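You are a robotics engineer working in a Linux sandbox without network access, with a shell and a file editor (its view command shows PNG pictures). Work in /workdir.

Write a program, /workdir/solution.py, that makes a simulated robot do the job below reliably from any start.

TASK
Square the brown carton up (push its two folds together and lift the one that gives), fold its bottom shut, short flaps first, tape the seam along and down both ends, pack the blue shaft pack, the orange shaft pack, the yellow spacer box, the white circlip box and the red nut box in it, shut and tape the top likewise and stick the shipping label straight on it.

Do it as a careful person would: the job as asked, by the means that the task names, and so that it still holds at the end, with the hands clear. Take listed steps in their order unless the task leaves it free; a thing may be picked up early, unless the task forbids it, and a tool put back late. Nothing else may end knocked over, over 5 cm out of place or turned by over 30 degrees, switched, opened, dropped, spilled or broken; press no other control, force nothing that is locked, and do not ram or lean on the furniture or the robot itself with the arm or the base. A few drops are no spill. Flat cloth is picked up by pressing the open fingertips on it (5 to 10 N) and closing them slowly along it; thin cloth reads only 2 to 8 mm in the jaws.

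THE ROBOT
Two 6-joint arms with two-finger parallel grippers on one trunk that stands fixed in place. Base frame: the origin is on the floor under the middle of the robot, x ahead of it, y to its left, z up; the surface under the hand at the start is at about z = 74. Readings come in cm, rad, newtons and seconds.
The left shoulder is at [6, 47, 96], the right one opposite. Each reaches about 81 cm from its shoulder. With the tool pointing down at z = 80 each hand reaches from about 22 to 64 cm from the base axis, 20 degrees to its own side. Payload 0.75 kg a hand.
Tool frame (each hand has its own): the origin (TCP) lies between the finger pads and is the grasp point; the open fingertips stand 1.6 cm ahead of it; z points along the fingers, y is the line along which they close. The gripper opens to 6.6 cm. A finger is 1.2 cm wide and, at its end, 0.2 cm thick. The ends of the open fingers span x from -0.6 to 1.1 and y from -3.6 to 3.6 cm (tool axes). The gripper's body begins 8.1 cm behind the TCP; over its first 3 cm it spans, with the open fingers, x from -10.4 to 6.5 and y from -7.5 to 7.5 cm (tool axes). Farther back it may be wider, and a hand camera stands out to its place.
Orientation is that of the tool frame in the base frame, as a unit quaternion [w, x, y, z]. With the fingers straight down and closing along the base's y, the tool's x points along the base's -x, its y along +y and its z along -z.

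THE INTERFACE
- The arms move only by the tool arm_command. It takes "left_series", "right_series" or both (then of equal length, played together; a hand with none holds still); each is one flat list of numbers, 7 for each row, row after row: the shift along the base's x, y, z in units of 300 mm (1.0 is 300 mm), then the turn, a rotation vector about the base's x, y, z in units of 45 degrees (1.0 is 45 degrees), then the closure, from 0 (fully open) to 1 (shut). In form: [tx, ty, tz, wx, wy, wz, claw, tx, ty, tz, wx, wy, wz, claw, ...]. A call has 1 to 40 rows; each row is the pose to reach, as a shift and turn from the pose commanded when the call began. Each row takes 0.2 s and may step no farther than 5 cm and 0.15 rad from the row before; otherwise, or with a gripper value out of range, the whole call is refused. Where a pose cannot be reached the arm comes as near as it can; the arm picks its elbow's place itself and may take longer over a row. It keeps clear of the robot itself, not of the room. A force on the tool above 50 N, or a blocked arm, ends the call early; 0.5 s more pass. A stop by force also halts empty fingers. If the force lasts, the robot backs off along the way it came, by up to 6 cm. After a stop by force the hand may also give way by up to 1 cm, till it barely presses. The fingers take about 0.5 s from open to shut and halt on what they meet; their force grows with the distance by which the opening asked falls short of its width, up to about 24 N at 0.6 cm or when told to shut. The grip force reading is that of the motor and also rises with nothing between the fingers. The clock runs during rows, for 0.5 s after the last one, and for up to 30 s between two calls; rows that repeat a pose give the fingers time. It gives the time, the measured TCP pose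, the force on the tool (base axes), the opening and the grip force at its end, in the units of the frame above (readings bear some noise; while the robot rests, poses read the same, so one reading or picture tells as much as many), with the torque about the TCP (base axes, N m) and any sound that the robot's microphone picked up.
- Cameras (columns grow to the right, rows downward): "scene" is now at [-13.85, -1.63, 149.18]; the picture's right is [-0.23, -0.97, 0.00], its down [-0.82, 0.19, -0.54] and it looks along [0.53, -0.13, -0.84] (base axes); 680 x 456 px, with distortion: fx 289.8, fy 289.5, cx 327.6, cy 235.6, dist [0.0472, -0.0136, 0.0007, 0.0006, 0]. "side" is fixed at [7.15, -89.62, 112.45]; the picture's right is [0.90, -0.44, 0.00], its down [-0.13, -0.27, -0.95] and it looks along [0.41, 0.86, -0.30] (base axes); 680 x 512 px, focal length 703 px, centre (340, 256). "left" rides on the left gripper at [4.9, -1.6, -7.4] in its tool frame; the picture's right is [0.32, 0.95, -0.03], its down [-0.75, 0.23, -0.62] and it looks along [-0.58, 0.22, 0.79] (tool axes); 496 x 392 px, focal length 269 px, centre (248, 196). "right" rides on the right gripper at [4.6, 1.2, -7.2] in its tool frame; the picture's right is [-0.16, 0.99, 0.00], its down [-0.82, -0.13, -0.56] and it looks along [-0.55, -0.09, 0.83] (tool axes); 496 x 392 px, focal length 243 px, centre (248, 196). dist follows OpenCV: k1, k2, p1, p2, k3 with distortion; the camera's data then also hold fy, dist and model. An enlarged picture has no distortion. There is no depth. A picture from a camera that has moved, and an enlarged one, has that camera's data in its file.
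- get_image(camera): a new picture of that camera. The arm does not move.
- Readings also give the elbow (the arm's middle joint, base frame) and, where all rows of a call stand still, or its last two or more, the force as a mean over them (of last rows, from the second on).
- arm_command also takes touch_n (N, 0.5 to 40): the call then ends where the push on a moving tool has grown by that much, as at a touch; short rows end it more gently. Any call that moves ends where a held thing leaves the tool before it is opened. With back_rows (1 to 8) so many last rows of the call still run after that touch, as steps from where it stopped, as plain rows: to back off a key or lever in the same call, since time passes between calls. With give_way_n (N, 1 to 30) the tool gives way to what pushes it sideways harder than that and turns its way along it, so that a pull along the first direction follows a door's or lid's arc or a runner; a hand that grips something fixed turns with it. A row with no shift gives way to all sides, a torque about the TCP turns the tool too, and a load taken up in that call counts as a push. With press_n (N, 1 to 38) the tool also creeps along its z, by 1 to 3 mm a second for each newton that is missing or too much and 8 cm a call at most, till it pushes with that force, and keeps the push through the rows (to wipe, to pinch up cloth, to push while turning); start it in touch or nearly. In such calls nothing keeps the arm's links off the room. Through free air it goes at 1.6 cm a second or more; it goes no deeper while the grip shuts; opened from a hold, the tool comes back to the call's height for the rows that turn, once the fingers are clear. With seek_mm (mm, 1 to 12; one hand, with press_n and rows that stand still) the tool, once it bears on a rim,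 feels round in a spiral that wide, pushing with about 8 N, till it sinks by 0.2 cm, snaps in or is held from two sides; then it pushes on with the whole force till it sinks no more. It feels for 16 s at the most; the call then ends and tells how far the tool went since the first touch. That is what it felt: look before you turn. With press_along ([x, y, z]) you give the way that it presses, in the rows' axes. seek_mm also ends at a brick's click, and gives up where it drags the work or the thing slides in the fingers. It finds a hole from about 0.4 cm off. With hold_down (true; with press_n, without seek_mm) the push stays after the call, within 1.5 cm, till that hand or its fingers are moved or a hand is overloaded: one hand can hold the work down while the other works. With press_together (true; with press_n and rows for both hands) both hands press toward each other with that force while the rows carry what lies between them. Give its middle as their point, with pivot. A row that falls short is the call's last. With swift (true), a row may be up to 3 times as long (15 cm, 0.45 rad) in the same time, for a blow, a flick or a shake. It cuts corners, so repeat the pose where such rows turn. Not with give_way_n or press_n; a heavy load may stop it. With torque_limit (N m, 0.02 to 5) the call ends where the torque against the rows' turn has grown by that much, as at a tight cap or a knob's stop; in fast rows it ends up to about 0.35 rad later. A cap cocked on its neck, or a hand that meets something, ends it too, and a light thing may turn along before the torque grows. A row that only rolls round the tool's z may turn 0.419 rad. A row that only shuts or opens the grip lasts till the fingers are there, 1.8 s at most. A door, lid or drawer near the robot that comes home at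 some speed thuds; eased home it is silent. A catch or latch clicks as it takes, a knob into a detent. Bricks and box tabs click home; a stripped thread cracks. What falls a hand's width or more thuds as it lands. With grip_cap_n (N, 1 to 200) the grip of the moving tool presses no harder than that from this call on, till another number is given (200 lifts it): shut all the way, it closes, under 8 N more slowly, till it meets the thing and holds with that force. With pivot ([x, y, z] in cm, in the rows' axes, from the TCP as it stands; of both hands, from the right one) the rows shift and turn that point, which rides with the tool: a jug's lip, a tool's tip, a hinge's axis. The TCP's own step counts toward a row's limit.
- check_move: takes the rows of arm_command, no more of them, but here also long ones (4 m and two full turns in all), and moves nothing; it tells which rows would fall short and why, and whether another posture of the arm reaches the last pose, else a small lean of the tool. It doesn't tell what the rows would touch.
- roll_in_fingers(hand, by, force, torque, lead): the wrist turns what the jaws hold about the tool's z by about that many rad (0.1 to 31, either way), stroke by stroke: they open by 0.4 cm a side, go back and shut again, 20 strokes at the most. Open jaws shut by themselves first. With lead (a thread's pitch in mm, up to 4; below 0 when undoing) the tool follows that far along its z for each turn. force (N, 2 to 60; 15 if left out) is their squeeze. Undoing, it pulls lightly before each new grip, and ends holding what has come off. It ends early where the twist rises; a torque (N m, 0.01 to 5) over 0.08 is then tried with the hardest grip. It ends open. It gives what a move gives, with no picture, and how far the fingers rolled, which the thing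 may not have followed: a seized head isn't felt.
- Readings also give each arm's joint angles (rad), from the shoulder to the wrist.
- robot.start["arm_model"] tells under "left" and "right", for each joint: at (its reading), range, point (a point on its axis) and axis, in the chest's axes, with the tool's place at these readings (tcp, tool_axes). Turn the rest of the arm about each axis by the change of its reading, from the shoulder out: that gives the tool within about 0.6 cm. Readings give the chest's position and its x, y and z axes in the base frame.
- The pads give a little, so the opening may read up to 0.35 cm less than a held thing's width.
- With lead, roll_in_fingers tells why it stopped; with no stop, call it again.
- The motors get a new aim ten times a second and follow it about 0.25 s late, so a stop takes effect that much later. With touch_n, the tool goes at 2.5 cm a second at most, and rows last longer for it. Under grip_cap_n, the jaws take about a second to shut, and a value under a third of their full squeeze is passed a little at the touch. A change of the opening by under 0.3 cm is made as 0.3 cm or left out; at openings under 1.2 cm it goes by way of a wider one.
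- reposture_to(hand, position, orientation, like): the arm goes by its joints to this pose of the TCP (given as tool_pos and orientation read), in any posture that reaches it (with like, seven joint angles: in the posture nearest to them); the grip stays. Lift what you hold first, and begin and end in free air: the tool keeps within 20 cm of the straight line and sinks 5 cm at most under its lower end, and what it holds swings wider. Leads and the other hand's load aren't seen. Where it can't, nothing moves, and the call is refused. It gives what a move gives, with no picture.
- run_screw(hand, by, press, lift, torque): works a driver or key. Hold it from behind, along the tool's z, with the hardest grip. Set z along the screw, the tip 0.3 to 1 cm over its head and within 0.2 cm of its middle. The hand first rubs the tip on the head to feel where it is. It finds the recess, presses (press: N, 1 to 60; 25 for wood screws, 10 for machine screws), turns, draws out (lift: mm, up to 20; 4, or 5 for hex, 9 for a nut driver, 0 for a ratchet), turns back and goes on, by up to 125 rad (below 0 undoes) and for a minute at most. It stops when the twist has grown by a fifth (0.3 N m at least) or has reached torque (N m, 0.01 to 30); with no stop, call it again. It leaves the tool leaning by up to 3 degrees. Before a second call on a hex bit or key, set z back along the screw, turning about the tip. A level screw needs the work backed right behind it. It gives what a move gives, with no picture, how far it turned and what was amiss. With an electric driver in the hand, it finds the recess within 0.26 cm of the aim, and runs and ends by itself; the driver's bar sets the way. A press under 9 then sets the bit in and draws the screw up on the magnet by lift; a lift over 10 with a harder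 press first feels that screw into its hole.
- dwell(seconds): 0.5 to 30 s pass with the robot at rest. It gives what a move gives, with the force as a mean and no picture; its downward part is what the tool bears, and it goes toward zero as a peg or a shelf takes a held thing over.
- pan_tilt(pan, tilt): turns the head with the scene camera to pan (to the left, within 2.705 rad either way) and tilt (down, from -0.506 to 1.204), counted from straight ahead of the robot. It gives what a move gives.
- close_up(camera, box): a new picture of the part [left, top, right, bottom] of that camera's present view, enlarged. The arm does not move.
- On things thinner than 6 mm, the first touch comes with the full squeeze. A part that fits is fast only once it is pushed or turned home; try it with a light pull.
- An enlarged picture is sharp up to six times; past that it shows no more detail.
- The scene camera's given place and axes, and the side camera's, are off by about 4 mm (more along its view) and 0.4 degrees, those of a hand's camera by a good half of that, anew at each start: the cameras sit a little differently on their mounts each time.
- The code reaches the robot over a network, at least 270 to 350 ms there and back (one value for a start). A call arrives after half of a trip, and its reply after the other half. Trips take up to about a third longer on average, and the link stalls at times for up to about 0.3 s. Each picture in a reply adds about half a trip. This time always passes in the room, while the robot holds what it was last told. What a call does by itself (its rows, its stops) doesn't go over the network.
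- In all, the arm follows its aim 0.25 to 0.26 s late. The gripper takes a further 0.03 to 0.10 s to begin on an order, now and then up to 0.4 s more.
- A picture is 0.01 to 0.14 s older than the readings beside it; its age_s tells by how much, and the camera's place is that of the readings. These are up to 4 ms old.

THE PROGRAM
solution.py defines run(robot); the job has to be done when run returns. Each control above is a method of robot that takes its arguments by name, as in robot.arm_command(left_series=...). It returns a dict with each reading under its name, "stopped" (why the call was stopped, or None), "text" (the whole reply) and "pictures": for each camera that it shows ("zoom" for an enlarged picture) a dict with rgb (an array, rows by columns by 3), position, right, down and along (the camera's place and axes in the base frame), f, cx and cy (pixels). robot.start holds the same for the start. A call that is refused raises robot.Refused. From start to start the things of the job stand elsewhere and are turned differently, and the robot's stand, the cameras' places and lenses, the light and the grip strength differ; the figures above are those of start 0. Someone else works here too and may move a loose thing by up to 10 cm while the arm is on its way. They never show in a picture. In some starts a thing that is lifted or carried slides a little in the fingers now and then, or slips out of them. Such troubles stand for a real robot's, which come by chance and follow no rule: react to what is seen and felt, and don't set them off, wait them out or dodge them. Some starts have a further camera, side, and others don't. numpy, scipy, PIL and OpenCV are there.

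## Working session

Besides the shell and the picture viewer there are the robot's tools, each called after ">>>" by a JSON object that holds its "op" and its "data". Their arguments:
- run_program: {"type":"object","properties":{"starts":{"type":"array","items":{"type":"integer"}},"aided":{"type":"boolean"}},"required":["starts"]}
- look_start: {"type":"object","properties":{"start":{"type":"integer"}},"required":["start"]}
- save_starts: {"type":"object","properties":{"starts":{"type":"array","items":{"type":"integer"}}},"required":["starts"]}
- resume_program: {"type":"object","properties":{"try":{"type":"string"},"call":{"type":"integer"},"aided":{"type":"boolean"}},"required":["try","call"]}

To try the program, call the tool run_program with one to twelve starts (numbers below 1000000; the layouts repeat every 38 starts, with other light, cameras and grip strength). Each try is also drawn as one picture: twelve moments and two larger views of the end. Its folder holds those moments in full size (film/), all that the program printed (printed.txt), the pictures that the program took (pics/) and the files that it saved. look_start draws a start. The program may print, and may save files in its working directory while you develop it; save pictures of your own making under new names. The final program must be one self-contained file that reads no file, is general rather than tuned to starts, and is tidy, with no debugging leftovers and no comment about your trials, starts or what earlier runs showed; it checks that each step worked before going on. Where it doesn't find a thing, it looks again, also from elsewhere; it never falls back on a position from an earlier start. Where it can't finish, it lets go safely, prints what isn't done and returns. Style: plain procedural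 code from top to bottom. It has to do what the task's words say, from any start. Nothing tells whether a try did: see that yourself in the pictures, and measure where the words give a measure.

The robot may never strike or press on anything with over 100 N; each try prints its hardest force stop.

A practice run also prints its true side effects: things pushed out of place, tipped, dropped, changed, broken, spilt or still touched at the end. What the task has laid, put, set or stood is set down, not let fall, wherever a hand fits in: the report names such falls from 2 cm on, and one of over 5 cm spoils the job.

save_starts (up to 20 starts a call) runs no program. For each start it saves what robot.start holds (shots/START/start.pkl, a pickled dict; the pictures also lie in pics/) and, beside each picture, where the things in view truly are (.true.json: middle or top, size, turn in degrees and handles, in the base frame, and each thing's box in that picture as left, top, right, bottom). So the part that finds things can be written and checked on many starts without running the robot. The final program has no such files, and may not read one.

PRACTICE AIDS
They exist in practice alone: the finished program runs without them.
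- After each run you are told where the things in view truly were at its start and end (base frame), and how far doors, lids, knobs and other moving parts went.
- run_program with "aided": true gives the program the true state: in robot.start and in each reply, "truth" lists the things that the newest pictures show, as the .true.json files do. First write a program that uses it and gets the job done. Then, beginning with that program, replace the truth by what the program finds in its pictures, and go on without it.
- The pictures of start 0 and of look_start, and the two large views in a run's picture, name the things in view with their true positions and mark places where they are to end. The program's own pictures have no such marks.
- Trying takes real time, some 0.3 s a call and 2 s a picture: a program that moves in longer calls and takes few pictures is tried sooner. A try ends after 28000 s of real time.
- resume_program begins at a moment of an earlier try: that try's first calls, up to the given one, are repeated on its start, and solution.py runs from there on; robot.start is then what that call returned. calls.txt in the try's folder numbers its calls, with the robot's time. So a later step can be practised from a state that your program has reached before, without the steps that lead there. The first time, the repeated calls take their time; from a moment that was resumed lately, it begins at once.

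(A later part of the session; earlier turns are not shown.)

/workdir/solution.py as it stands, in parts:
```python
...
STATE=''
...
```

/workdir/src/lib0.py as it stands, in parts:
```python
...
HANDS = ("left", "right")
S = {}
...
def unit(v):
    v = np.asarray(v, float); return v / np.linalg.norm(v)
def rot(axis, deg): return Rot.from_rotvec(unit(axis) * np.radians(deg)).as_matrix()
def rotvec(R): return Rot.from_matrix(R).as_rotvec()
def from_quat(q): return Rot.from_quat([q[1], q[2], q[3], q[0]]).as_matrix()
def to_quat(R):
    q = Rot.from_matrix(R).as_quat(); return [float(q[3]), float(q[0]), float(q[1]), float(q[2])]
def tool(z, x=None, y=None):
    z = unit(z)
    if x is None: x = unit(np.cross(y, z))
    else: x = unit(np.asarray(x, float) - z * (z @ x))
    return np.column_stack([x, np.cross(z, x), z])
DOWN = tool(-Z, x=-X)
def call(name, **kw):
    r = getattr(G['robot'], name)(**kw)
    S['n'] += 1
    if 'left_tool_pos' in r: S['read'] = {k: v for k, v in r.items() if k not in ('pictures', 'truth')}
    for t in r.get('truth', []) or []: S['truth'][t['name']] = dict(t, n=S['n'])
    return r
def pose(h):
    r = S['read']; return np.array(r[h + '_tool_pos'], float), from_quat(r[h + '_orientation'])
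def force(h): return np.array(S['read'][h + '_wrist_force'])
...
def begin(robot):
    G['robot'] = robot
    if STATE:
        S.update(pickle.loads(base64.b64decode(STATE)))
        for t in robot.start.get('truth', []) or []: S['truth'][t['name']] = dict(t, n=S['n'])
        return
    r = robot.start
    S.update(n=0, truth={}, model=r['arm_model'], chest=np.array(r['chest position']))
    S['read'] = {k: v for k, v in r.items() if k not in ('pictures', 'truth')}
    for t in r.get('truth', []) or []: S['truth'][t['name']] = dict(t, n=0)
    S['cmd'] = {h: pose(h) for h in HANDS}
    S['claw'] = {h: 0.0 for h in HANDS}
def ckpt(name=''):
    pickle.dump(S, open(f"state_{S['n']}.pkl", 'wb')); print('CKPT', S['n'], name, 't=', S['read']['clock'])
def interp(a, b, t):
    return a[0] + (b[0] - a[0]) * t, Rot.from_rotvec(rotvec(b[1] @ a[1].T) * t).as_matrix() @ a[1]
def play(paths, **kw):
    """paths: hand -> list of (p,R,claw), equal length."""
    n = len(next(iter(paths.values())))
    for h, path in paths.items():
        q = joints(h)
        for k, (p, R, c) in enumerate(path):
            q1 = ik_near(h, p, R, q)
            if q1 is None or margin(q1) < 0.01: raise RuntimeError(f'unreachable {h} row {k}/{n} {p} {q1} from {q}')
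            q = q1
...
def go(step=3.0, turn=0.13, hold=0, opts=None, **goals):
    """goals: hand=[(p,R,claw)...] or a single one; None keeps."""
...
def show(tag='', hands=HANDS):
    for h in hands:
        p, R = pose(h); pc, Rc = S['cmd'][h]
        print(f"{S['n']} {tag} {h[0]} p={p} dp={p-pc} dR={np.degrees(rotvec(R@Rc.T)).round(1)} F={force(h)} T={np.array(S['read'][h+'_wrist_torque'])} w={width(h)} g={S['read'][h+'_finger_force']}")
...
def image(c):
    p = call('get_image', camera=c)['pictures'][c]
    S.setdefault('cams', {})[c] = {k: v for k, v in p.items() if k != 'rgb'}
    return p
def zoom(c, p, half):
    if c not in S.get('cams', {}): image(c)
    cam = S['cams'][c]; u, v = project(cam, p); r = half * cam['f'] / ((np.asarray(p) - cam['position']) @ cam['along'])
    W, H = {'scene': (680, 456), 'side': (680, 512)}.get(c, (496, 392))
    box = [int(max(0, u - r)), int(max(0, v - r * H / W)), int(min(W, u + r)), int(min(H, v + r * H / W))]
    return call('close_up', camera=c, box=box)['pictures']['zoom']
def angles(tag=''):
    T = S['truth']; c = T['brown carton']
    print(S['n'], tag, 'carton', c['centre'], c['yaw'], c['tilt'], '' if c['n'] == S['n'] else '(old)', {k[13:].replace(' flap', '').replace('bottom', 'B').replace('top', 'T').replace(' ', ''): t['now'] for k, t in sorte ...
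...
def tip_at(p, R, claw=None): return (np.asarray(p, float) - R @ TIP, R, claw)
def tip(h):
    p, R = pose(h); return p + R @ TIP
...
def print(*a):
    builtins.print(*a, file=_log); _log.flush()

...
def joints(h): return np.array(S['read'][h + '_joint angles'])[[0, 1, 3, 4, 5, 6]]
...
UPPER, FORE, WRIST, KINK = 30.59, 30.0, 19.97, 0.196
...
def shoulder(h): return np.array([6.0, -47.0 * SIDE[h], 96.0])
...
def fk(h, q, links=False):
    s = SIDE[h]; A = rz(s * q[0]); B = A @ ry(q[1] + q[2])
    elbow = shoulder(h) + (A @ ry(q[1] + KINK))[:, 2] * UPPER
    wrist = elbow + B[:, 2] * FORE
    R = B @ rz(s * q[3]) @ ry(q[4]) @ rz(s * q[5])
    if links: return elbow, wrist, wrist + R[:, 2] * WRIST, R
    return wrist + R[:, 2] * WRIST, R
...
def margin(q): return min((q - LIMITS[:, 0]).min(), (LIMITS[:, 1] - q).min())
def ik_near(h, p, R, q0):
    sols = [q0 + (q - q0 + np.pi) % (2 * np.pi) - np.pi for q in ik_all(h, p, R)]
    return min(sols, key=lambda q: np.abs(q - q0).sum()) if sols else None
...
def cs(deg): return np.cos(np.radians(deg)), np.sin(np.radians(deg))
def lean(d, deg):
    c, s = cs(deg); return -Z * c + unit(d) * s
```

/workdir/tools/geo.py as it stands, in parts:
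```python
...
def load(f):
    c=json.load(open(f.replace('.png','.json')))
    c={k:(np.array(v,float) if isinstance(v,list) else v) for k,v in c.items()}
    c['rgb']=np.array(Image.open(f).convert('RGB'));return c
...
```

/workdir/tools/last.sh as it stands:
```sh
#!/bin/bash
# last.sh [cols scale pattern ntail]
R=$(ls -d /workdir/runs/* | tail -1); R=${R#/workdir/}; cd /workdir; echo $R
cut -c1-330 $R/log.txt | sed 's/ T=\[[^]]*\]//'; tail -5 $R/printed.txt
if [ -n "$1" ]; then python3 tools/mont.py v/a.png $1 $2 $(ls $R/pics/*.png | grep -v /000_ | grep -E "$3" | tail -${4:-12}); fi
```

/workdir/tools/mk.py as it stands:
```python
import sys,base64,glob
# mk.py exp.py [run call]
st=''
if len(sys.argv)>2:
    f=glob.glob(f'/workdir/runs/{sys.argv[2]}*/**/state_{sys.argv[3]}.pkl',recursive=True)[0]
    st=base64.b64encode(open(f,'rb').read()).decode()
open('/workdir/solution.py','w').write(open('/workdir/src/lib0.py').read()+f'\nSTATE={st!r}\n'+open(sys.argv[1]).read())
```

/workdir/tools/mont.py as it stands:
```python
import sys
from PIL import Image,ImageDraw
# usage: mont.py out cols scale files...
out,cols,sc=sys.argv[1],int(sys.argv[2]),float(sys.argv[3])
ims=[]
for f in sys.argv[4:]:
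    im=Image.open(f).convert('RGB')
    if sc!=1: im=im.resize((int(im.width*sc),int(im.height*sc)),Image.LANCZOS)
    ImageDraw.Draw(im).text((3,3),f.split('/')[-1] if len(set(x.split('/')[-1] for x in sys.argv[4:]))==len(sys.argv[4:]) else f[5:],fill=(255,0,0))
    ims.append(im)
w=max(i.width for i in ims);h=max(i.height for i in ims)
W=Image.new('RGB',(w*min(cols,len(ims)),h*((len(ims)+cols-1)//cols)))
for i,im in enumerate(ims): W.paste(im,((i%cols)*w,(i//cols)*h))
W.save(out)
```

>>> {"op": "run_program", "data": {"starts": [20,3]}}

```text
start 20: the program ran to its end; ended at 129 s after 74 calls; force stops 0; side effects: none; picture: runs/010_start20/film.png
truly, at the start (base frame, cm): brown carton middle [44.3, -0.7, 74.1], turned -92.0 degrees; blue shaft pack middle [64.3, -24.6, 75.1], turned -84.0 degrees; brown carton inside top [39.8, -0.5, 82.2], turned -92.0 degrees; orange shaft pack middle [63.7, 7.4, 75.1], turned -90.0 degrees; yellow spacer box middle [42.9, 37.6, 75.4], turned 138.0 degrees; white circlip box middle [30.3, 18.5, 75.4], turned 103.0 degrees; red nut box middle [43.8, 28.4, 75.4], turned 12.0 degrees; shipping label middle [54.1, 31.2, 81.2], turned -89.0 degrees; brown carton left bottom flap middle [35.8, 5.2, 74.7], turned to 0.0 degrees (shut 90.0, open 0.0); label feeder middle [56.7, 31.2, 77.4], turned -89.0 degrees; brown carton left wall middle [44.5, 4.8, 74.7], turned to 2.0 degrees (shut 90.0, open 0.0); brown carton front bottom flap middle [35.2, -0.3, 74.1], turned to 0.0 degrees (shut 90.0, open 0.0); brown carton back bottom flap middle [34.6, -16.3, 75.0], turned to 0.0 degrees (shut 90.0, open 0.0); brown carton left top flap middle [53.2, 4.5, 74.7], turned to 0.0 degrees (shut 90.0, open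 0.0); brown carton back wall middle [43.7, -16.6, 75.0], turned to 178.0 degrees (shut 90.0, open 0.0); brown carton front top flap middle [53.4, -1.0, 74.1], turned to 0.0 degrees (shut 90.0, open 0.0)
truly, at the end (base frame, cm): brown carton middle [44.3, -0.7, 74.1], turned -92.0 degrees; blue shaft pack middle [64.3, -24.6, 75.1], turned -84.0 degrees; brown carton inside top [39.8, -0.5, 82.2], turned -92.0 degrees; orange shaft pack middle [63.7, 7.4, 75.1], turned -90.0 degrees; yellow spacer box middle [42.9, 37.6, 75.4], turned 138.0 degrees; white circlip box middle [30.3, 18.5, 75.4], turned 103.0 degrees; red nut box middle [43.8, 28.4, 75.4], turned 12.0 degrees; shipping label middle [54.1, 31.2, 81.2], turned -89.0 degrees; brown carton back wall middle [43.7, -16.6, 75.0], turned to 178.0 degrees (shut 90.0, open 0.0); brown carton back bottom flap middle [34.6, -16.3, 75.0], turned to 0.0 degrees (shut 90.0, open 0.0); brown carton back top flap middle [52.8, -17.0, 75.0], turned to 0.0 degrees (shut 90.0, open 0.0); label feeder middle [56.7, 31.2, 77.4], turned -89.0 degrees; red tape gun middle [50.4, -44.9, 76.6], turned 3.0 degrees; brown carton left wall middle [44.5, 4.8, 74.7], turned to 2.0 degrees (shut 90.0, open 0.0); brown carton front bottom flap middle [35.2, -0.3, 74.1], turned to 0.0 degrees (shut 90.0, open 0.0); brown carton left top flap middle [53.2, 4.5, 74.7], turned to 0.0 degrees (shut 90.0, open 0.0)
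truly, parts that move: brown carton left bottom flap turns from 90 (shut) to 0 (open) degrees: 0 at the start, 0 to 0 on the way, 0 at the end; brown carton left wall turns from 90 (shut) to 0 (open) degrees: 2 at the start, 2 to 2 on the way, 2 at the end; brown carton front bottom flap turns from 90 (shut) to 0 (open) degrees: 0 at the start, 0 to 0 on the way, 0 at the end; brown carton back bottom flap turns from 90 (shut) to 0 (open) degrees: 0 at the start, 0 to 0 on the way, 0 at the end; brown carton left top flap turns from 90 (shut) to 0 (open) degrees: 0 at the start, 0 to 0 on the way, 0 at the end; brown carton back wall turns from 90 (shut) to 0 (open) degrees: 178 at the start, 178 to 178 on the way, 178 at the end; brown carton front top flap turns from 90 (shut) to 0 (open) degrees: 0 at the start, 0 to 0 on the way, 0 at the end; brown carton back top flap turns from 90 (shut) to 0 (open) degrees: 0 at the start, 0 to 0 on the way, 0 at the end

start 3: the program ran to its end; ended at 124 s after 74 calls; force stops 0; side effects: none; picture: runs/010_start3/film.png
truly, at the start (base frame, cm): brown carton middle [44.3, -4.4, 75.3], turned -93.0 degrees; blue shaft pack middle [66.6, -18.9, 76.3], turned 105.0 degrees; brown carton inside top [39.9, -4.1, 83.4], turned -93.0 degrees; orange shaft pack middle [64.2, 7.1, 76.3], turned 109.0 degrees; yellow spacer box middle [43.3, 18.3, 76.8], turned 49.0 degrees; white circlip box middle [54.3, 20.8, 76.8], turned -101.0 degrees; red nut box middle [32.0, 27.3, 76.8], turned -105.0 degrees; shipping label middle [67.1, 27.7, 82.4], turned -81.0 degrees; brown carton front bottom flap middle [35.2, -3.9, 75.3], turned to 0.0 degrees (shut 90.0, open 0.0); brown carton left bottom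 flap middle [35.8, 1.6, 75.9], turned to 0.0 degrees (shut 90.0, open 0.0); brown carton back bottom flap middle [34.4, -19.9, 76.2], turned to 0.0 degrees (shut 90.0, open 0.0); brown carton left wall middle [44.6, 1.1, 75.9], turned to 2.0 degrees (shut 90.0, open 0.0); label feeder middle [69.6, 28.1, 78.6], turned -81.0 degrees; brown carton left top flap middle [53.3, 0.7, 75.9], turned to 0.0 degrees (shut 90.0, open 0.0); brown carton back wall middle [43.6, -20.3, 76.2], turned to 178.0 degrees (shut 90.0, open 0.0); brown carton right bottom flap middle [34.6, -25.4, 75.5], turned to -0.0 degrees (shut 90.0, open 0.0)
truly, at the end (base frame, cm): brown carton middle [44.3, -4.4, 75.3], turned -93.0 degrees; blue shaft pack middle [66.6, -18.9, 76.3], turned 105.0 degrees; brown carton inside top [39.9, -4.1, 83.4], turned -93.0 degrees; orange shaft pack middle [64.2, 7.1, 76.3], turned 109.0 degrees; yellow spacer box middle [43.3, 18.3, 76.8], turned 49.0 degrees; white circlip box middle [54.3, 20.8, 76.8], turned -101.0 degrees; red nut box middle [32.0, 27.3, 76.8], turned -105.0 degrees; shipping label middle [67.1, 27.7, 82.4], turned -81.0 degrees; brown carton back wall middle [43.6, -20.3, 76.2], turned to 178.0 degrees (shut 90.0, open 0.0); brown carton right wall middle [43.3, -25.9, 75.5], turned to 2.0 degrees (shut 90.0, open 0.0); brown carton back bottom flap middle [34.4, -19.9, 76.2], turned to 0.0 degrees (shut 90.0, open 0.0); brown carton right bottom flap middle [34.6, -25.4, 75.5], turned to -0.0 degrees (shut 90.0, open 0.0); brown carton right top flap middle [52.0, -26.3, 75.5], turned to -0.0 degrees (shut 90.0, open 0.0); brown carton back top flap middle [52.7, -20.8, 76.2], turned to 0.0 degrees (shut 90.0, open 0.0); brown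 carton front bottom flap middle [35.2, -3.9, 75.3], turned to 0.0 degrees (shut 90.0, open 0.0); red tape gun middle [53.4, -48.7, 77.8], turned 55.0 degrees
truly, parts that move: brown carton front bottom flap turns from 90 (shut) to 0 (open) degrees: 0 at the start, 0 to 0 on the way, 0 at the end; brown carton left bottom flap turns from 90 (shut) to 0 (open) degrees: 0 at the start, 0 to 0 on the way, 0 at the end; brown carton back bottom flap turns from 90 (shut) to 0 (open) degrees: 0 at the start, 0 to 0 on the way, 0 at the end; brown carton left wall turns from 90 (shut) to 0 (open) degrees: 2 at the start, 2 to 2 on the way, 2 at the end; brown carton left top flap turns from 90 (shut) to 0 (open) degrees: 0 at the start, 0 to 0 on the way, 0 at the end; brown carton back wall turns from 90 (shut) to 0 (open) degrees: 178 at the start, 178 to 178 on the way, 178 at the end; brown carton right bottom flap turns from 90 (shut) to 0 (open) degrees: -0 at the start, -0 to -0 on the way, -0 at the end; brown carton right wall turns from 90 (shut) to 0 (open) degrees: 2 at the start, 2 to 2 on the way, 2 at the end
```

```bash
cd /workdir
cat > /tmp/a.py <<'EOF'
import json,os,numpy as np
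os.chdir('/tmp/dry'); STATE=''
exec(open('/workdir/src/lib0.py').read()); print=builtins.print
def jac(h,q):
    J=np.zeros((6,6));p,R=fk(h,q)
    for j in range(6):
        d=q.copy();d[j]+=1e-5;p2,R2=fk(h,d);J[:3,j]=(p2-p)/1e-3;J[3:,j]=rotvec(R2@R.T)/1e-5
    return J
for run in ('010_start20','010_start3'):
  D=[json.loads(l) for l in open(f'/workdir/runs/{run}/joints.txt')]
  for h in HANDS:
    d=[x for x in D if x[1]==h]
    qc=np.array([x[2] for x in d]);q=np.array([x[3] for x in d]);F=np.array([x[4] for x in d])
    e=(q-qc)*1000;dq=np.vstack([np.zeros(6),np.diff(qc,axis=0)])*1000
    tau=np.array([jac(h,a).T@f for a,f in zip(q,F)])
    if run=='010_start20' and h=='right':
        for i in range(26): print(dq[i].round().astype(int),e[i].round().astype(int),tau[i].round(1))
    print(run,h)
    for j in range(6):
        A=np.c_[e[:,j]/1000,np.ones(len(e))];k=np.linalg.lstsq(A,tau[:,j],rcond=None)[0]
        P=dq[:,j]>60;M=dq[:,j]<-60
        print(' j',j+1,'+: %.1f±%.1f  -: %.1f±%.1f'%(e[P,j].mean(),e[P,j].std(),e[M,j].mean(),e[M,j].std()),'k',k,'res %.3f'%(A@k-tau[:,j]).std())
EOF
python3 /tmp/a.py; stat -c '%y %n' runs/010*/solution.py runs/010*/film.png
```

```text
010_start20 left
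 j 1 +: -4.5±1.3  -: 4.1±2.0 k [35.63  0.04] res 0.345
 j 2 +: -0.2±2.7  -: 31.4±3.8 k [-9.69  0.39] res 0.910
 j 3 +: -5.2±2.3  -: 15.6±2.4 k [281.53  -1.08] res 1.320
 j 4 +: -6.7±5.2  -: 6.2±3.1 k [-2.28 -0.03] res 0.181
 j 5 +: -2.3±2.6  -: 7.0±3.4 k [-36.75   0.21] res 1.700
 j 6 +: -6.0±3.2  -: 5.4±3.4 k [ 0.51 -0.  ] res 0.027
[0 0 0 0 0 0] [ -4   4  -5  17   8 -11] [ 0.  -1.8 -2.1 -0.5 -0.5  0. ]
[-3  5 -4  0 -2 -2] [ 1  3  3  7  4 -3] [-0.7 -0.9  0.1 -0.2  0.6  0. ]
[  9   4 -15   2  14   1] [-4  3 17  6 -4 -3] [-1.8  0.8  3.5  0.2  2.  -0. ]
[0 0 0 0 0 0] [-4  3 17  6 -4 -3] [-1.4  0.9  3.8  0.4  2.  -0. ]
[-121  -75   29  889  -86 -720] [  5  30   2 -12  -5   9] [-0.4  0.2 -2.3  0.1 -1.8 -0. ]
[  0  15  23   8 -35 -14] [  5  16  -3 -10   7   7] [ 0.6 -0.9 -2.   0.4 -0.8  0. ]
[ 3 -1  0 -2  0  4] [-1 17 -4 -6  8  1] [-0.3 -1.3 -2.6  0.2 -1.1 -0. ]
[ -13 -186  138  290   33  314] [ 1 36 -5 -8  5 -4] [-1.1  0.2 -2.9  0.2 -2.  -0. ]
[ -4 -14  14   1   2  -3] [ 2 37 -7 -5  3  1] [-0.6 -0.  -3.3  0.5 -2.2 -0. ]
[ 10 -14   3  -8   3  17] [-4 36 -4  1  2 -2] [-1.4  0.3 -2.5  0.2 -2.1  0. ]
[ -198     9    76 -1041  -149   511] [  2   0  -5  20   7 -13] [ 0.4 -1.8 -2.  -0.1 -0.4  0. ]
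[  8 -23   9   1  15   2] [ -8  24  -5  14  -3 -12] [ 0.5 -0.4 -2.9 -0.3 -1.9  0. ]
[ -6 -14 -21  15  29 -26] [ 2 33 13  4 -2 -2] [ 0.2  2.4  2.3  0.4  0.3 -0. ]
[  48  164 -278  265  187  -62] [-4  2 16  1  0 -1] [-0.9  1.1  3.9 -0.1  2.1 -0. ]
[ 3 -5  9 -2 -3  4] [-1  8  5  3  2 -6] [-0.7  0.1  1.4 -0.2  0.9 -0. ]
[  6  -3  15  -4 -10   9] [-2 11 -5  4 10 -7] [-0.2 -1.9 -2.6 -0.2 -0.9  0. ]
[0 0 0 0 0 0] [-2 11 -5  4  9 -7] [-0.1 -1.4 -2.2 -0.2 -0.7  0. ]
[376  -8 245  57 -65 -51] [ 1  7 -4 -6  7  5] [ 0.  -1.2 -1.8 -0.2 -0.5 -0. ]
[-13 -19  35   2 -17 -13] [ 5 27 -6 -3  9  9] [ 0.7 -0.3 -2.9  0.1 -1.5 -0. ]
[ 52  12 -12 -14   6  58] [-4 15  8  3  4 -2] [-0.3  0.4  1.2  0.   0.5  0. ]
[-408  407 -614  174  351 -644] [ 5 -1 23 -3 -6  5] [0.6 1.4 4.  0.1 2.4 0. ]
[  4  -7  33   0 -26   3] [-1 10 -5 -3  6  2] [-0.  -2.2 -2.3 -0.  -0.6 -0. ]
[ 3 -6  3  0  3  3] [-2 16 -4 -3  3 -1] [-0.3 -1.8 -2.6 -0.1 -1.2 -0. ]
[ 31 -67 133 -50   3 489] [-3 44 -6  0  0 -7] [-0.2 -0.2 -3.6 -0.1 -2.8 -0. ]
[ 10  -7  65   0 -58  10] [-1 43 -7 -2  9 -3] [-0.2 -0.1 -3.7 -0.  -2.5 -0. ]
[-65 -13  18   1  -5 -65] [ 5 42 -5 -3  8  3] [ 0.4 -0.7 -3.9  0.3 -2.3  0. ]
010_start20 right
 j 1 +: -2.1±1.6  -: 5.0±2.1 k [70.52 -0.15] res 0.478
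 j 2 +: 1.4±2.9  -: 33.3±5.4 k [0.65 0.03] res 1.119
 j 3 +: -6.6±2.5  -: 18.2±3.7 k [256.92  -0.99] res 0.956
 j 4 +: -4.4±3.6  -: 5.3±8.9 k [-8.08  0.02] res 0.232
 j 5 +: -4.3±3.0  -: 7.7±5.3 k [-129.32    0.26] res 1.312
 j 6 +: -5.4±3.1  -: 5.0±4.7 k [-0.2 -0. ] res 0.031
010_start3 left
 j 1 +: -4.9±4.0  -: 3.1±3.1 k [54.03  0.03] res 0.304
 j 2 +: 1.6±3.6  -: 32.0±6.0 k [-21.72   0.6 ] res 0.920
 j 3 +: -6.9±4.1  -: 17.3±9.3 k [249.12  -1.13] res 1.371
 j 4 +: -7.2±7.4  -: 8.4±5.2 k [ 1.14 -0.05] res 0.174
 j 5 +: -7.3±4.3  -: 6.7±5.1 k [-57.62   0.15] res 1.686
 j 6 +: -7.8±6.5  -: 3.7±7.3 k [-0.05 -0.  ] res 0.029
010_start3 right
 j 1 +: -5.6±2.6  -: 4.2±3.8 k [56.96 -0.06] res 0.477
 j 2 +: 0.9±3.0  -: 31.6±5.9 k [1.49 0.04] res 1.013
 j 3 +: -2.0±5.4  -: 16.1±4.3 k [227.02  -1.27] res 1.754
 j 4 +: -6.9±5.7  -: 7.4±7.3 k [-6.99  0.01] res 0.237
 j 5 +: -3.4±4.9  -: 5.7±6.8 k [-80.39   0.03] res 1.403
 j 6 +: -8.4±4.0  -: 4.5±5.8 k [-0.54 -0.  ] res 0.030
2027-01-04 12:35:49.951378722 +0000 runs/010_start20/solution.py
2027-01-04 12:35:51.053554341 +0000 runs/010_start3/solution.py
1970-01-01 00:00:00.000000000 +0000 runs/010_start20/film.png
1970-01-01 00:00:00.000000000 +0000 runs/010_start3/film.png
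```

```bash
cd /workdir; cat > /tmp/a.py <<'EOF'
import json,os,numpy as np
os.chdir('/tmp/dry'); STATE=''
exec(open('/workdir/src/lib0.py').read()); print=builtins.print
rows=[]
for run in ('010_start20','010_start3'):
  D=[json.loads(l) for l in open(f'/workdir/runs/{run}/joints.txt')]
  for h in HANDS:
    d=[x for x in D if x[1]==h]
    for a,b in zip(d,d[1:]):
        qc=np.array(b[2]);q=np.array(b[3]);e,w,p,R=fk(h,q,True);rad=unit((w-shoulder(h))*[1,1,0])
        rows.append([*(qc-a[2])*1000,*(q-qc)*1000,(e-shoulder(h))@rad/30,(w-e)@rad/30,R[:,2]@rad])
rows=np.array(rows)
for j in range(6):
  for s in (1,-1):
   for lo,hi in ((60,1e4),(35 if j==1 else 22,60)):
    m=(rows[:,j]*s>lo)&(rows[:,j]*s<hi);A=np.c_[np.ones(m.sum()),rows[m,12:]];y=rows[m,6+j]
    if m.sum()<3: continue
    k=np.linalg.lstsq(A,y,rcond=None)[0];print(j+1,s,lo,m.sum(),'mean %.1f sd %.1f'%(y.mean(),y.std()),k if lo==60 else '','res %.1f'%(A@k-y).std())
import pickle
for s in range(0,38,6):
    st=pickle.load(open(f'/workdir/shots/{s}/start.pkl','rb'))
    for h in HANDS:
        p,R=fk(h,np.array(st[h+'_joint angles'])[[0,1,3,4,5,6]]);print(p-st[h+'_tool_pos'],np.degrees(rotvec(R@from_quat(st[h+'_orientation']).T)),end=' ')
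    print(st['left_tool_pos'],st['right_tool_pos'])
EOF
python3 /tmp/a.py; head -3 runs/010_start3/log.txt
```

```text
1 1 60 26 mean -4.3 sd 2.9 [-3.96 -1.51  0.04 -0.78] res 2.9
1 1 22 20 mean -2.9 sd 2.8  res 2.7
1 -1 60 40 mean 4.1 sd 2.9 [ 23.04   1.36 -20.41   1.24] res 2.8
1 -1 22 18 mean 2.2 sd 2.7  res 2.3
2 1 60 40 mean 0.9 sd 3.2 [-3.11  1.8   3.82 -1.4 ] res 3.1
2 1 35 16 mean 2.0 sd 3.5  res 2.5
2 -1 60 36 mean 32.1 sd 5.4 [ 8.35 15.16 24.41 -5.26] res 3.7
2 -1 35 4 mean 41.5 sd 2.4  res 0.0
3 1 60 48 mean -5.1 sd 4.4 [ 17.51   2.23 -24.42   0.85] res 4.2
3 1 22 28 mean -1.3 sd 6.3  res 4.9
3 -1 60 38 mean 16.8 sd 5.7 [4.11 9.26 9.79 0.31] res 5.5
3 -1 22 34 mean 13.7 sd 3.9  res 3.7
4 1 60 36 mean -6.3 sd 5.7 [-15.13   1.47  12.77 -13.42] res 4.8
4 1 22 16 mean -3.6 sd 2.8  res 2.6
4 -1 60 30 mean 6.9 sd 6.3 [ 5.83 -2.98 -1.46  9.39] res 5.9
4 -1 22 8 mean 3.6 sd 3.9  res 2.2
5 1 60 28 mean -4.3 sd 4.2 [ 72.02   7.23 -83.63  23.67] res 3.4
5 1 22 22 mean -3.6 sd 4.6  res 4.1
5 -1 60 38 mean 6.8 sd 5.4 [-9.24 -4.79 18.56 -1.84] res 5.3
5 -1 22 36 mean 7.8 sd 3.2  res 3.1
6 1 60 44 mean -6.9 sd 4.6 [-22.29 -10.67  20.93 -10.43] res 4.2
6 1 22 16 mean -5.5 sd 3.7  res 3.1
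6 -1 60 44 mean 4.7 sd 5.5 [ 12.91   7.42 -13.63  10.25] res 5.2
6 -1 22 12 mean 0.9 sd 4.6  res 4.3
[ 0.03  0.04 -0.03] [ 0.02  0.19 -0.  ] [ 0.01 -0.02 -0.05] [-0.13  0.    0.  ] [32.35, 14.46, 104.42] [27.8, -8.25, 106.72]
[-0.02  0.    0.03] [0.08 0.16 0.  ] [0.02 0.   0.04] [ 0.07  0.06 -0.05] [35.7, 21.9, 105.59] [34.16, -9.15, 102.56]
[ 0.04  0.01 -0.01] [0.07 0.06 0.  ] [-0.03 -0.    0.02] [-0.09  0.16 -0.  ] [32.82, 13.35, 105.25] [37.25, -18.89, 98.94]
[-0.01  0.01  0.04] [0.09 0.01 0.  ] [ 0.05 -0.03  0.02] [-0.05  0.05  0.06] [35.63, 21.99, 105.49] [34.57, -7.55, 100.69]
[-0.05 -0.03  0.01] [-0.08  0.17 -0.13] [-0.02  0.   -0.  ] [-0.1   0.09  0.  ] [28.65, 4.46, 105.07] [34.11, -24.24, 103.95]
[-0.04 -0.01 -0.  ] [-0.03  0.11  0.02] [-0.01  0.   -0.09] [-0.05  0.03 -0.  ] [36.99, 29.16, 100.32] [28.94, -1.15, 94.9]
[-0.03 -0.02  0.04] [-0.07  0.01  0.  ] [ 0.02  0.02 -0.  ] [0.03 0.05 0.06] [27.61, 8.88, 106.21] [36.48, -20.43, 100.49]
1 rep l p=[ 38.28  25.01 100.69] dp=[ 0.28  0.01 -1.31] dR=[ 1.5  1.7 -0.2] F=[10.6 -5.7  3.3] T=[ 0.19  0.17 -0.03] w=6.6 g=0.1
2 rep r p=[ 38.11 -24.82 100.65] dp=[ 0.11  0.18 -1.35] dR=[-1.1  1.6  0. ] F=[9.2 6.4 3.5] T=[-0.16  0.16 -0.03] w=6.6 g=0.0
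```

```bash
cd /workdir; python3 - <<'EOF'
s=open('src/lib0.py').read()
i=s.index('def play('); j=s.index('def go(')
s=s[:i]+'''def lag(h, q, way):
    out = np.sin(q[1] + KINK)
    up = np.array([3.5, 31 + 15 * out, 15, 5, 6, 4]); down = np.array([-3.5, 1, -4, -5, -4, -6])
    return ((up + down) / 2 + way * (down - up) / 2) / 1000 + S['trim'][h]
def play(paths, **kw):
    n = len(next(iter(paths.values())))
    rows = {}
    for h, path in paths.items():
        q = ik_near(h, *S['want'][h], joints(h)); way = S['way'][h]
        rows[h] = [(*S['cmd'][h], S['claw'][h], S['want'][h], way)]
        for k, (p, R, c) in enumerate(path):
            q1 = ik_near(h, p, R, q)
            if q1 is None or margin(q1) < 0.02: raise RuntimeError(f'unreachable {h} row {k}/{n} {p} {q1} from {q}')
            way = np.clip(way + (q1 - q) / 0.003, -1, 1); q = q1
            rows[h].append((*fk(h, q - lag(h, q, way)), c, (p, R), way))
    full = {h: [] for h in paths}
    for k in range(n):
        m = max(int(max(np.linalg.norm(r[k + 1][0] - r[k][0]) / 4.9, np.linalg.norm(rotvec(r[k + 1][1] @ r[k][1].T)) / 0.145)) + 1 for r in rows.values())
        for h, r in rows.items(): full[h] += [(*interp(r[k], r[k + 1], i / m), *r[k + 1][2:]) for i in range(1, m + 1)]
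    n = len(next(iter(full.values()))); i = 0
    while i < n:
        m = 40
        for h, path in full.items():
            far = [k for k, row in enumerate(path[i:i + 40]) if np.linalg.norm(rotvec(row[1] @ S['cmd'][h][1].T)) > 2.9]
            m = min([m] + far)
        args = {h + '_series': [float(v) for p, R, c, *_ in path[i:i + m] for v in (*((p - S['cmd'][h][0]) / 30), *(rotvec(R @ S['cmd'][h][1].T) / (np.pi / 4)), c)] for h, path in full.items()}
        r = call('arm_command', **args, **kw)
        extra = [l for l in r['text'].split('\\n') if not l.startswith(('clock', 'left_', 'right_', 'chest', 'head', 'left joints', 'right joints', 'stops so far'))]
        if extra or r['stopped']: print('  !', S['n'], extra)
        for h, path in full.items():
            p, R, S['claw'][h], S['want'][h], S['way'][h] = path[i:i + m][-1]
            if r['stopped']:
                k = int((re.findall(r'in row (\\d+)', r['stopped']) or [1])[0]) - 1; seg = [S['cmd'][h]] + path[i:i + m]; a, b = seg[k], seg[k + 1]; d = b[0] - a[0]
                t = (pose(h)[0] - a[0]) @ d / (d @ d) if d @ d > 1e-6 else 0
                p, R = (a[0] + d * t, interp(a, b, np.clip(t, 0, 1))[1]) if "row's line" in r['stopped'] else pose(h)
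                S['claw'][h], S['want'][h], S['way'][h] = b[2], (pose(h)[0], b[3][1]), b[4]
            S['cmd'][h] = (p, R)
            qc = ik_near(h, *S['cmd'][h], joints(h))
            if qc is not None: builtins.print(json.dumps([S['n'], h, list(qc), list(joints(h)), list(force(h)) + S['read'][h + '_wrist_torque'], bool(r['stopped'] or kw), list(S['way'][h])]), file=_jl, flush=True)
        if r['stopped'] and 'its limit' in r['stopped']: raise RuntimeError(r['stopped'])
        if 'out of reach' in r['text']: raise RuntimeError(r['text'][-300:])
        if r['stopped']: return r
        i += m
    return r
'''+s[j:].replace("S['cmd']","S['want']")
s=s.replace("    S['claw'] = {h: 0.0 for h in HANDS}\n","""    S['claw'] = {h: 0.0 for h in HANDS}; S['way'] = {h: np.zeros(6) for h in HANDS}; S['trim'] = {h: np.zeros(6) for h in HANDS}
    for h in HANDS:
        p = pose(h)[0] + Z; call('reposture_to', hand=h, position=list(p), orientation=to_quat(DOWN)); S['cmd'][h] = (p, DOWN)
    S['want'] = dict(S['cmd'])
""")
s+='''
def want(h): return S['want'][h][0]
'''
open('src/lib0.py','w').write(s)
EOF
cat > exp/e8.py <<'EOF'
def run(robot):
    begin(robot)
    call('pan_tilt',pan=-0.1,tilt=0.85); image('scene')
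    c=S['truth']['brown carton']; C=np.array(c['centre']); C[2]-=0.2
    u=rot(Z,c['yaw'])@X; w=np.cross(Z,u)
    S.update(C=C,u=u,w=w)
    RL=tool(lean(u,15),x=u)
    def RR(t): return tool(lean(-u,t),x=-w)
    def lower(p,t):
        R=RR(t); return tip_at(p+R[:,1]*3.3,R)
    def low(): return tip('right')-pose('right')[1][:,1]*3.3
    pl=C-15.0*u; pr=C+31*u
    go(left=[tip_at(pl+12*Z,RL),tip_at(pl+2*Z,RL)],right=[lower(pr+12*Z,20),lower(pr+2*Z,20)],step=3); show()
    go(left=tip_at(pl-0.4*Z,RL),right=lower(pr-0.4*Z,20),step=0.6); show(); print(tip('left')-C,low()-C)
    zr=low()[2]-C[2]
    go(right=lower(pr+(zr+0.3)*Z,20),left=(pose('left')[0],)); show('up',['right'])
    go(right=lower(pr+(zr+0.3)*Z-3*u,20),step=0.5); show('push')
    go(right=lower(pr+(zr+2.5)*Z-3*u,20),step=0.5); show('lift')
    image('scene'); angles(); ckpt()
    for k in range(5):
        go(right=(want('right')-0.5*u,),step=0.5); show('push')
        image('scene'); angles()
    zoom('side',C+8*u,25)
    ckpt()
EOF
python3 tools/mk.py exp/e8.py; python3 tools/dry.py 20
```

```text
dry ok
```

>>> {"op": "run_program", "data": {"starts": [20], "aided": true}}

```text
start 20: the program ran to its end; ended at 28 s after 22 calls; force stops 0; side effects: ct carton is still touched; ct carton right is still touched; picture: runs/011_start20/film.png
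truly, at the start (base frame, cm): brown carton middle [44.3, -0.7, 74.1], turned -92.0 degrees; blue shaft pack middle [64.3, -24.6, 75.1], turned -84.0 degrees; brown carton inside top [39.8, -0.5, 82.2], turned -92.0 degrees; orange shaft pack middle [63.7, 7.4, 75.1], turned -90.0 degrees; yellow spacer box middle [42.9, 37.6, 75.4], turned 138.0 degrees; white circlip box middle [30.3, 18.5, 75.4], turned 103.0 degrees; red nut box middle [43.8, 28.4, 75.4], turned 12.0 degrees; shipping label middle [54.1, 31.2, 81.2], turned -89.0 degrees; brown carton left bottom flap middle [35.8, 5.2, 74.7], turned to 0.0 degrees (shut 90.0, open 0.0); label feeder middle [56.7, 31.2, 77.4], turned -89.0 degrees; brown carton left wall middle [44.5, 4.8, 74.7], turned to 2.0 degrees (shut 90.0, open 0.0); brown carton front bottom flap middle [35.2, -0.3, 74.1], turned to 0.0 degrees (shut 90.0, open 0.0); brown carton back bottom flap middle [34.6, -16.3, 75.0], turned to 0.0 degrees (shut 90.0, open 0.0); brown carton left top flap middle [53.2, 4.5, 74.7], turned to 0.0 degrees (shut 90.0, open 0.0); brown carton back wall middle [43.7, -16.6, 75.0], turned to 178.0 degrees (shut 90.0, open 0.0); brown carton front top flap middle [53.4, -1.0, 74.1], turned to 0.0 degrees (shut 90.0, open 0.0)
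truly, at the end (base frame, cm): brown carton middle [45.6, 1.6, 74.6], turned -94.0 degrees; blue shaft pack middle [64.3, -24.6, 75.1], turned -84.0 degrees; brown carton inside top [41.2, 2.3, 82.7], turned -94.0 degrees; orange shaft pack middle [63.7, 7.4, 75.1], turned -90.0 degrees; yellow spacer box middle [42.9, 37.6, 75.4], turned 138.0 degrees; white circlip box middle [30.3, 18.6, 75.4], turned 104.0 degrees; red nut box middle [43.8, 28.4, 75.4], turned 12.0 degrees; shipping label middle [54.1, 31.2, 81.2], turned -89.0 degrees; brown carton left wall middle [46.0, 7.1, 75.0], turned to 2.0 degrees (shut 90.0, open 0.0); brown carton right bottom flap middle [35.4, -19.2, 75.8], turned to -0.0 degrees (shut 90.0, open 0.0); brown carton back wall middle [44.5, -14.3, 76.2], turned to 178.0 degrees (shut 90.0, open 0.0); brown carton left bottom flap middle [37.3, 7.7, 75.0], turned to 0.0 degrees (shut 90.0, open 0.0); brown carton left top flap middle [54.7, 6.5, 75.1], turned to 0.0 degrees (shut 90.0, open 0.0); brown carton back top flap middle [53.6, -14.9, 76.3], turned to 0.0 degrees (shut 90.0, open 0.0); brown carton back bottom flap middle [35.4, -13.7, 76.2], turned to 0.0 degrees (shut 90.0, open 0.0); brown carton front bottom flap middle [36.5, 2.2, 74.6], turned to 0.0 degrees (shut 90.0, open 0.0)
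truly, parts that move: brown carton left bottom flap turns from 90 (shut) to 0 (open) degrees: 0 at the start, 0 to 0 on the way, 0 at the end; brown carton left wall turns from 90 (shut) to 0 (open) degrees: 2 at the start, 2 to 2 on the way, 2 at the end; brown carton front bottom flap turns from 90 (shut) to 0 (open) degrees: 0 at the start, 0 to 0 on the way, 0 at the end; brown carton back bottom flap turns from 90 (shut) to 0 (open) degrees: 0 at the start, 0 to 0 on the way, 0 at the end; brown carton left top flap turns from 90 (shut) to 0 (open) degrees: 0 at the start, 0 to 0 on the way, 0 at the end; brown carton back wall turns from 90 (shut) to 0 (open) degrees: 178 at the start, 178 to 178 on the way, 178 at the end; brown carton front top flap turns from 90 (shut) to 0 (open) degrees: 0 at the start, 0 to 0 on the way, 0 at the end; brown carton back top flap turns from 90 (shut) to 0 (open) degrees: 0 at the start, 0 to 0 on the way, 0 at the end
```

```bash
cd /workdir; tools/last.sh 1 1 zoom 1
```

```text
runs/011_start20
5  l p=[44.71 14.97 77.25] dp=[-0.14  0.02 -0.13] dR=[-0.2  0.2  0.1] F=[ 2.  -2.4  2.9] w=6.6 g=0.1
5  r p=[ 43.55 -29.22  78.55] dp=[-0.01 -0.08  0.02] dR=[ 0.1  0.  -0.1] F=[2.6 0.6 3.5] w=6.6 g=0.1
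6  l p=[44.77 15.12 75.73] dp=[-0.08  0.17  0.75] dR=[-0.2  0.3  0.2] F=[-12.4  10.1  21.4] w=6.6 g=0.1
6  r p=[ 43.56 -29.26  76.57] dp=[ 0.   -0.12  0.44] dR=[ 0.4  0.1 -0.5] F=[-6.6 -4.5 18.9] w=6.58 g=0.0
[ 0.44 15.16  0.35] [ -1.11 -31.08   0.02]
7 up r p=[ 43.38 -29.35  76.76] dp=[-0.18 -0.21 -0.09] dR=[-0.2  0.4 -0. ] F=[ 7.2  1.7 -4.8] w=6.6 g=0.1
8 push l p=[44.7  15.23 75.78] dp=[-0.07  0.11  0.05] dR=[0.1 0.4 0.6] F=[ 8.5 -5.5 -3. ] w=6.6 g=0.0
8 push r p=[ 43.67 -26.54  76.71] dp=[ 0.01 -0.4  -0.14] dR=[-0.2  0.3 -0.3] F=[-8.7 -7.6  3.9] w=6.6 g=0.2
9 lift l p=[44.71 15.26 75.78] dp=[-0.06  0.14  0.05] dR=[0.1 0.4 0.6] F=[ 7.8 -6.  -3.4] w=6.6 g=0.1
9 lift r p=[ 43.85 -26.42  78.96] dp=[ 0.19 -0.28 -0.09] dR=[-0.4 -0.1  0. ] F=[ 0.5 -2.1 -7.3] w=6.6 g=0.1
10  carton [44.7, 0.3, 74.8] -92.0 3  {'backB': 0.0, 'backT': 0.0, 'backwall': 178.0, 'frontB': 0.0, 'frontT': 0.0, 'leftB': 0.0, 'leftT': 0.0, 'leftwall': 2.0}
CKPT 10  t= 16.0
11 push l p=[44.76 15.36 75.78] dp=[-0.01  0.24  0.05] dR=[0.1 0.5 1.1] F=[ 7.5 -4.5 -3. ] w=6.6 g=0.1
11 push r p=[ 43.8  -26.26  78.98] dp=[ 0.12 -0.62 -0.07] dR=[-0.4  0.1 -0.4] F=[-8.  -8.8  0.2] w=6.6 g=0.7
12  carton [44.7, 0.4, 74.8] -93.0 3  {'backB': 0.0, 'backT': 0.0, 'backwall': 178.0, 'frontB': 0.0, 'frontT': 0.0, 'leftB': 0.0, 'leftT': 0.0, 'leftwall': 2.0}
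13 push l p=[44.84 15.53 75.77] dp=[0.07 0.41 0.04] dR=[0.1 0.7 1.6] F=[ 6.7 -2.7 -2.1] w=6.6 g=0.1
13 push r p=[ 43.8  -26.02  78.64] dp=[ 0.1  -0.88 -0.41] dR=[-0.8  0.4 -0.3] F=[-10.1 -11.    2.3] w=6.6 g=0.0
14  carton [44.8, 0.6, 74.6] -93.0 3  {'backB': 0.0, 'backT': 0.0, 'backwall': 178.0, 'frontB': 0.0, 'frontT': 0.0, 'leftB': 0.0, 'leftT': 0.0, 'leftwall': 2.0}
15 push l p=[45.15 15.97 75.79] dp=[0.38 0.85 0.06] dR=[0.5 0.3 1.5] F=[ 8.6 -0.5 -1.1] w=6.6 g=0.1
15 push r p=[ 43.87 -25.51  78.65] dp=[ 0.16 -0.87 -0.4 ] dR=[-0.8  0.5 -0.5] F=[ -8.8 -11.3   2.3] w=6.6 g=0.1
16  carton [45.5, 1.1, 74.6] -94.0 3  {'backB': 0.0, 'backT': 0.0, 'backwall': 178.0, 'frontB': 0.0, 'frontT': 0.0, 'leftB': 0.0, 'leftT': 0.0, 'leftwall': 2.0}
17 push l p=[45.31 16.23 75.79] dp=[0.54 1.11 0.06] dR=[0.6 0.3 1.5] F=[10.1  1.6 -0.8] w=6.6 g=0.1
17 push r p=[ 43.96 -25.28  78.65] dp=[ 0.23 -1.14 -0.4 ] dR=[-0.8  0.5 -0.7] F=[-10.4 -12.7   2.3] w=6.6 g=0.1
18  carton [45.6, 1.4, 74.6] -94.0 3  {'backB': 0.0, 'backT': 0.0, 'backwall': 178.0, 'frontB': 0.0, 'frontT': 0.0, 'leftB': 0.0, 'leftT': 0.0, 'leftwall': 2.0}
19 push l p=[45.41 16.43 75.77] dp=[0.64 1.31 0.04] dR=[0.7 0.1 1.7] F=[ 9.7  4.1 -0.4] w=6.6 g=0.1
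19 push r p=[ 44.05 -25.05  78.53] dp=[ 0.3  -1.41 -0.52] dR=[-1.   0.5 -0.9] F=[-10.4 -15.7   1.9] w=6.6 g=0.2
20  carton [45.6, 1.6, 74.6] -94.0 2  {'backB': 0.0, 'backT': 0.0, 'backwall': 178.0, 'frontB': 0.0, 'frontT': 0.0, 'leftB': 0.0, 'leftT': 0.0, 'leftwall': 2.0}
CKPT 22  t= 25.5
```

View /workdir/v/a.png

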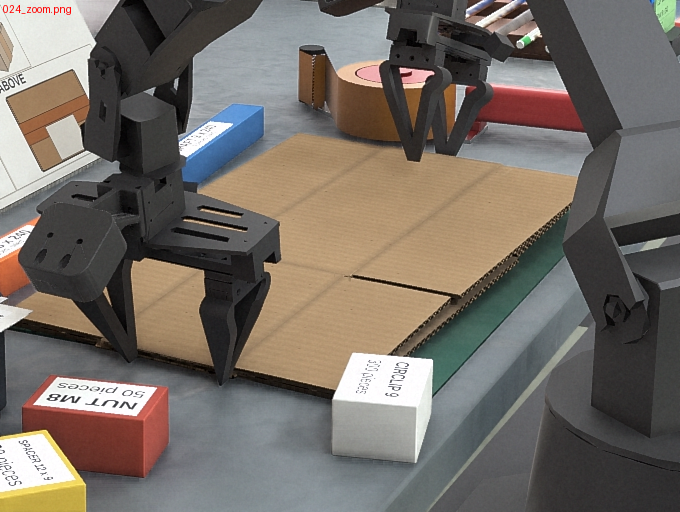

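```bash
cd /workdir; cat > exp/e9.py <<'EOF'
def run(robot):
    begin(robot)
    call('pan_tilt',pan=-0.1,tilt=0.85); image('scene')
    c=S['truth']['brown carton']; C=np.array(c['centre']); C[2]-=0.2
    u=rot(Z,c['yaw'])@X; w=np.cross(Z,u)
    S.update(C=C,u=u,w=w)
    RL=tool(lean(u,27),x=u)
    def RR(t): return tool(lean(-u,t),x=-w)
    pl=C-15.0*u; pr=C+31*u
    go(left=[tip_at(pl+12*Z,RL),tip_at(pl+2*Z,RL)],right=[tip_at(pr+12*Z,RR(30),1),tip_at(pr+2*Z,RR(30))],step=3)
    go(left=tip_at(pl+0.0*Z,RL),right=tip_at(pr-0.3*Z,RR(30)),step=0.6); show(); print(tip('left')-C,tip('right')-C)
    zr=tip('right')[2]-C[2]; zl=tip('left')[2]-C[2]
    go(right=tip_at(pr+(zr+1.1)*Z,RR(30)),left=tip_at(pl+(zl+0.15)*Z,RL)); show('up')
    go(right=(want('right')-2*u,),left=(want('left')+1.2*u,),step=0.5); show('push')
    image('scene'); angles(); ckpt()
    go(right=(want('right')-0.5*u+0.8*Z,),left=(want('left')+0.5*u,),step=0.5); show('push')
    for k in range(4):
        image('scene'); angles()
        if S['truth']['brown carton back wall']['now']<175: break
        go(right=(want('right')-0.5*u+0.3*Z,),left=(want('left')+0.5*u,),step=0.5); show('push')
    zoom('side',C+8*u,25)
    ckpt()
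    H=C+13.5*u
    def arc(ph,r=15.2):
        c,s=cs(ph)
        return tip_at(H+u*(r*c)+Z*((r+0.5)*s+zr+0.4),RR(min(50,30+ph*0.5)))
    go(right=[arc(p) for p in (12,20,30)],left=(want('left')-0.5*k*u,),step=1); show('30'); image('side'); angles()
    go(right=[arc(p) for p in range(35,81,5)],step=1); show('80'); image('side'); angles()
    ckpt()
    go(left=[(want('left')+2*Z-3*u,),(want('left')+25*Z-18*u,)]); image('side'); angles()
    for top in (100,120,140):
        go(right=[arc(p) for p in range(top-15,top+1,5)],step=1); show(str(top),['right'])
        image('side'); angles()
        ckpt()
    go(right=[arc(p) for p in range(135,104,-5)],step=1); image('side'); angles()
    go(right=[(want('right')+0.6*Z+0.5*u,),(want('right')+5*Z+8*u,)],step=1); image('side'); angles()
    call('dwell',seconds=10); image('scene'); angles()
    ckpt()
EOF
python3 tools/mk.py exp/e9.py; python3 tools/dry.py 20
```

```text
dry ok
```

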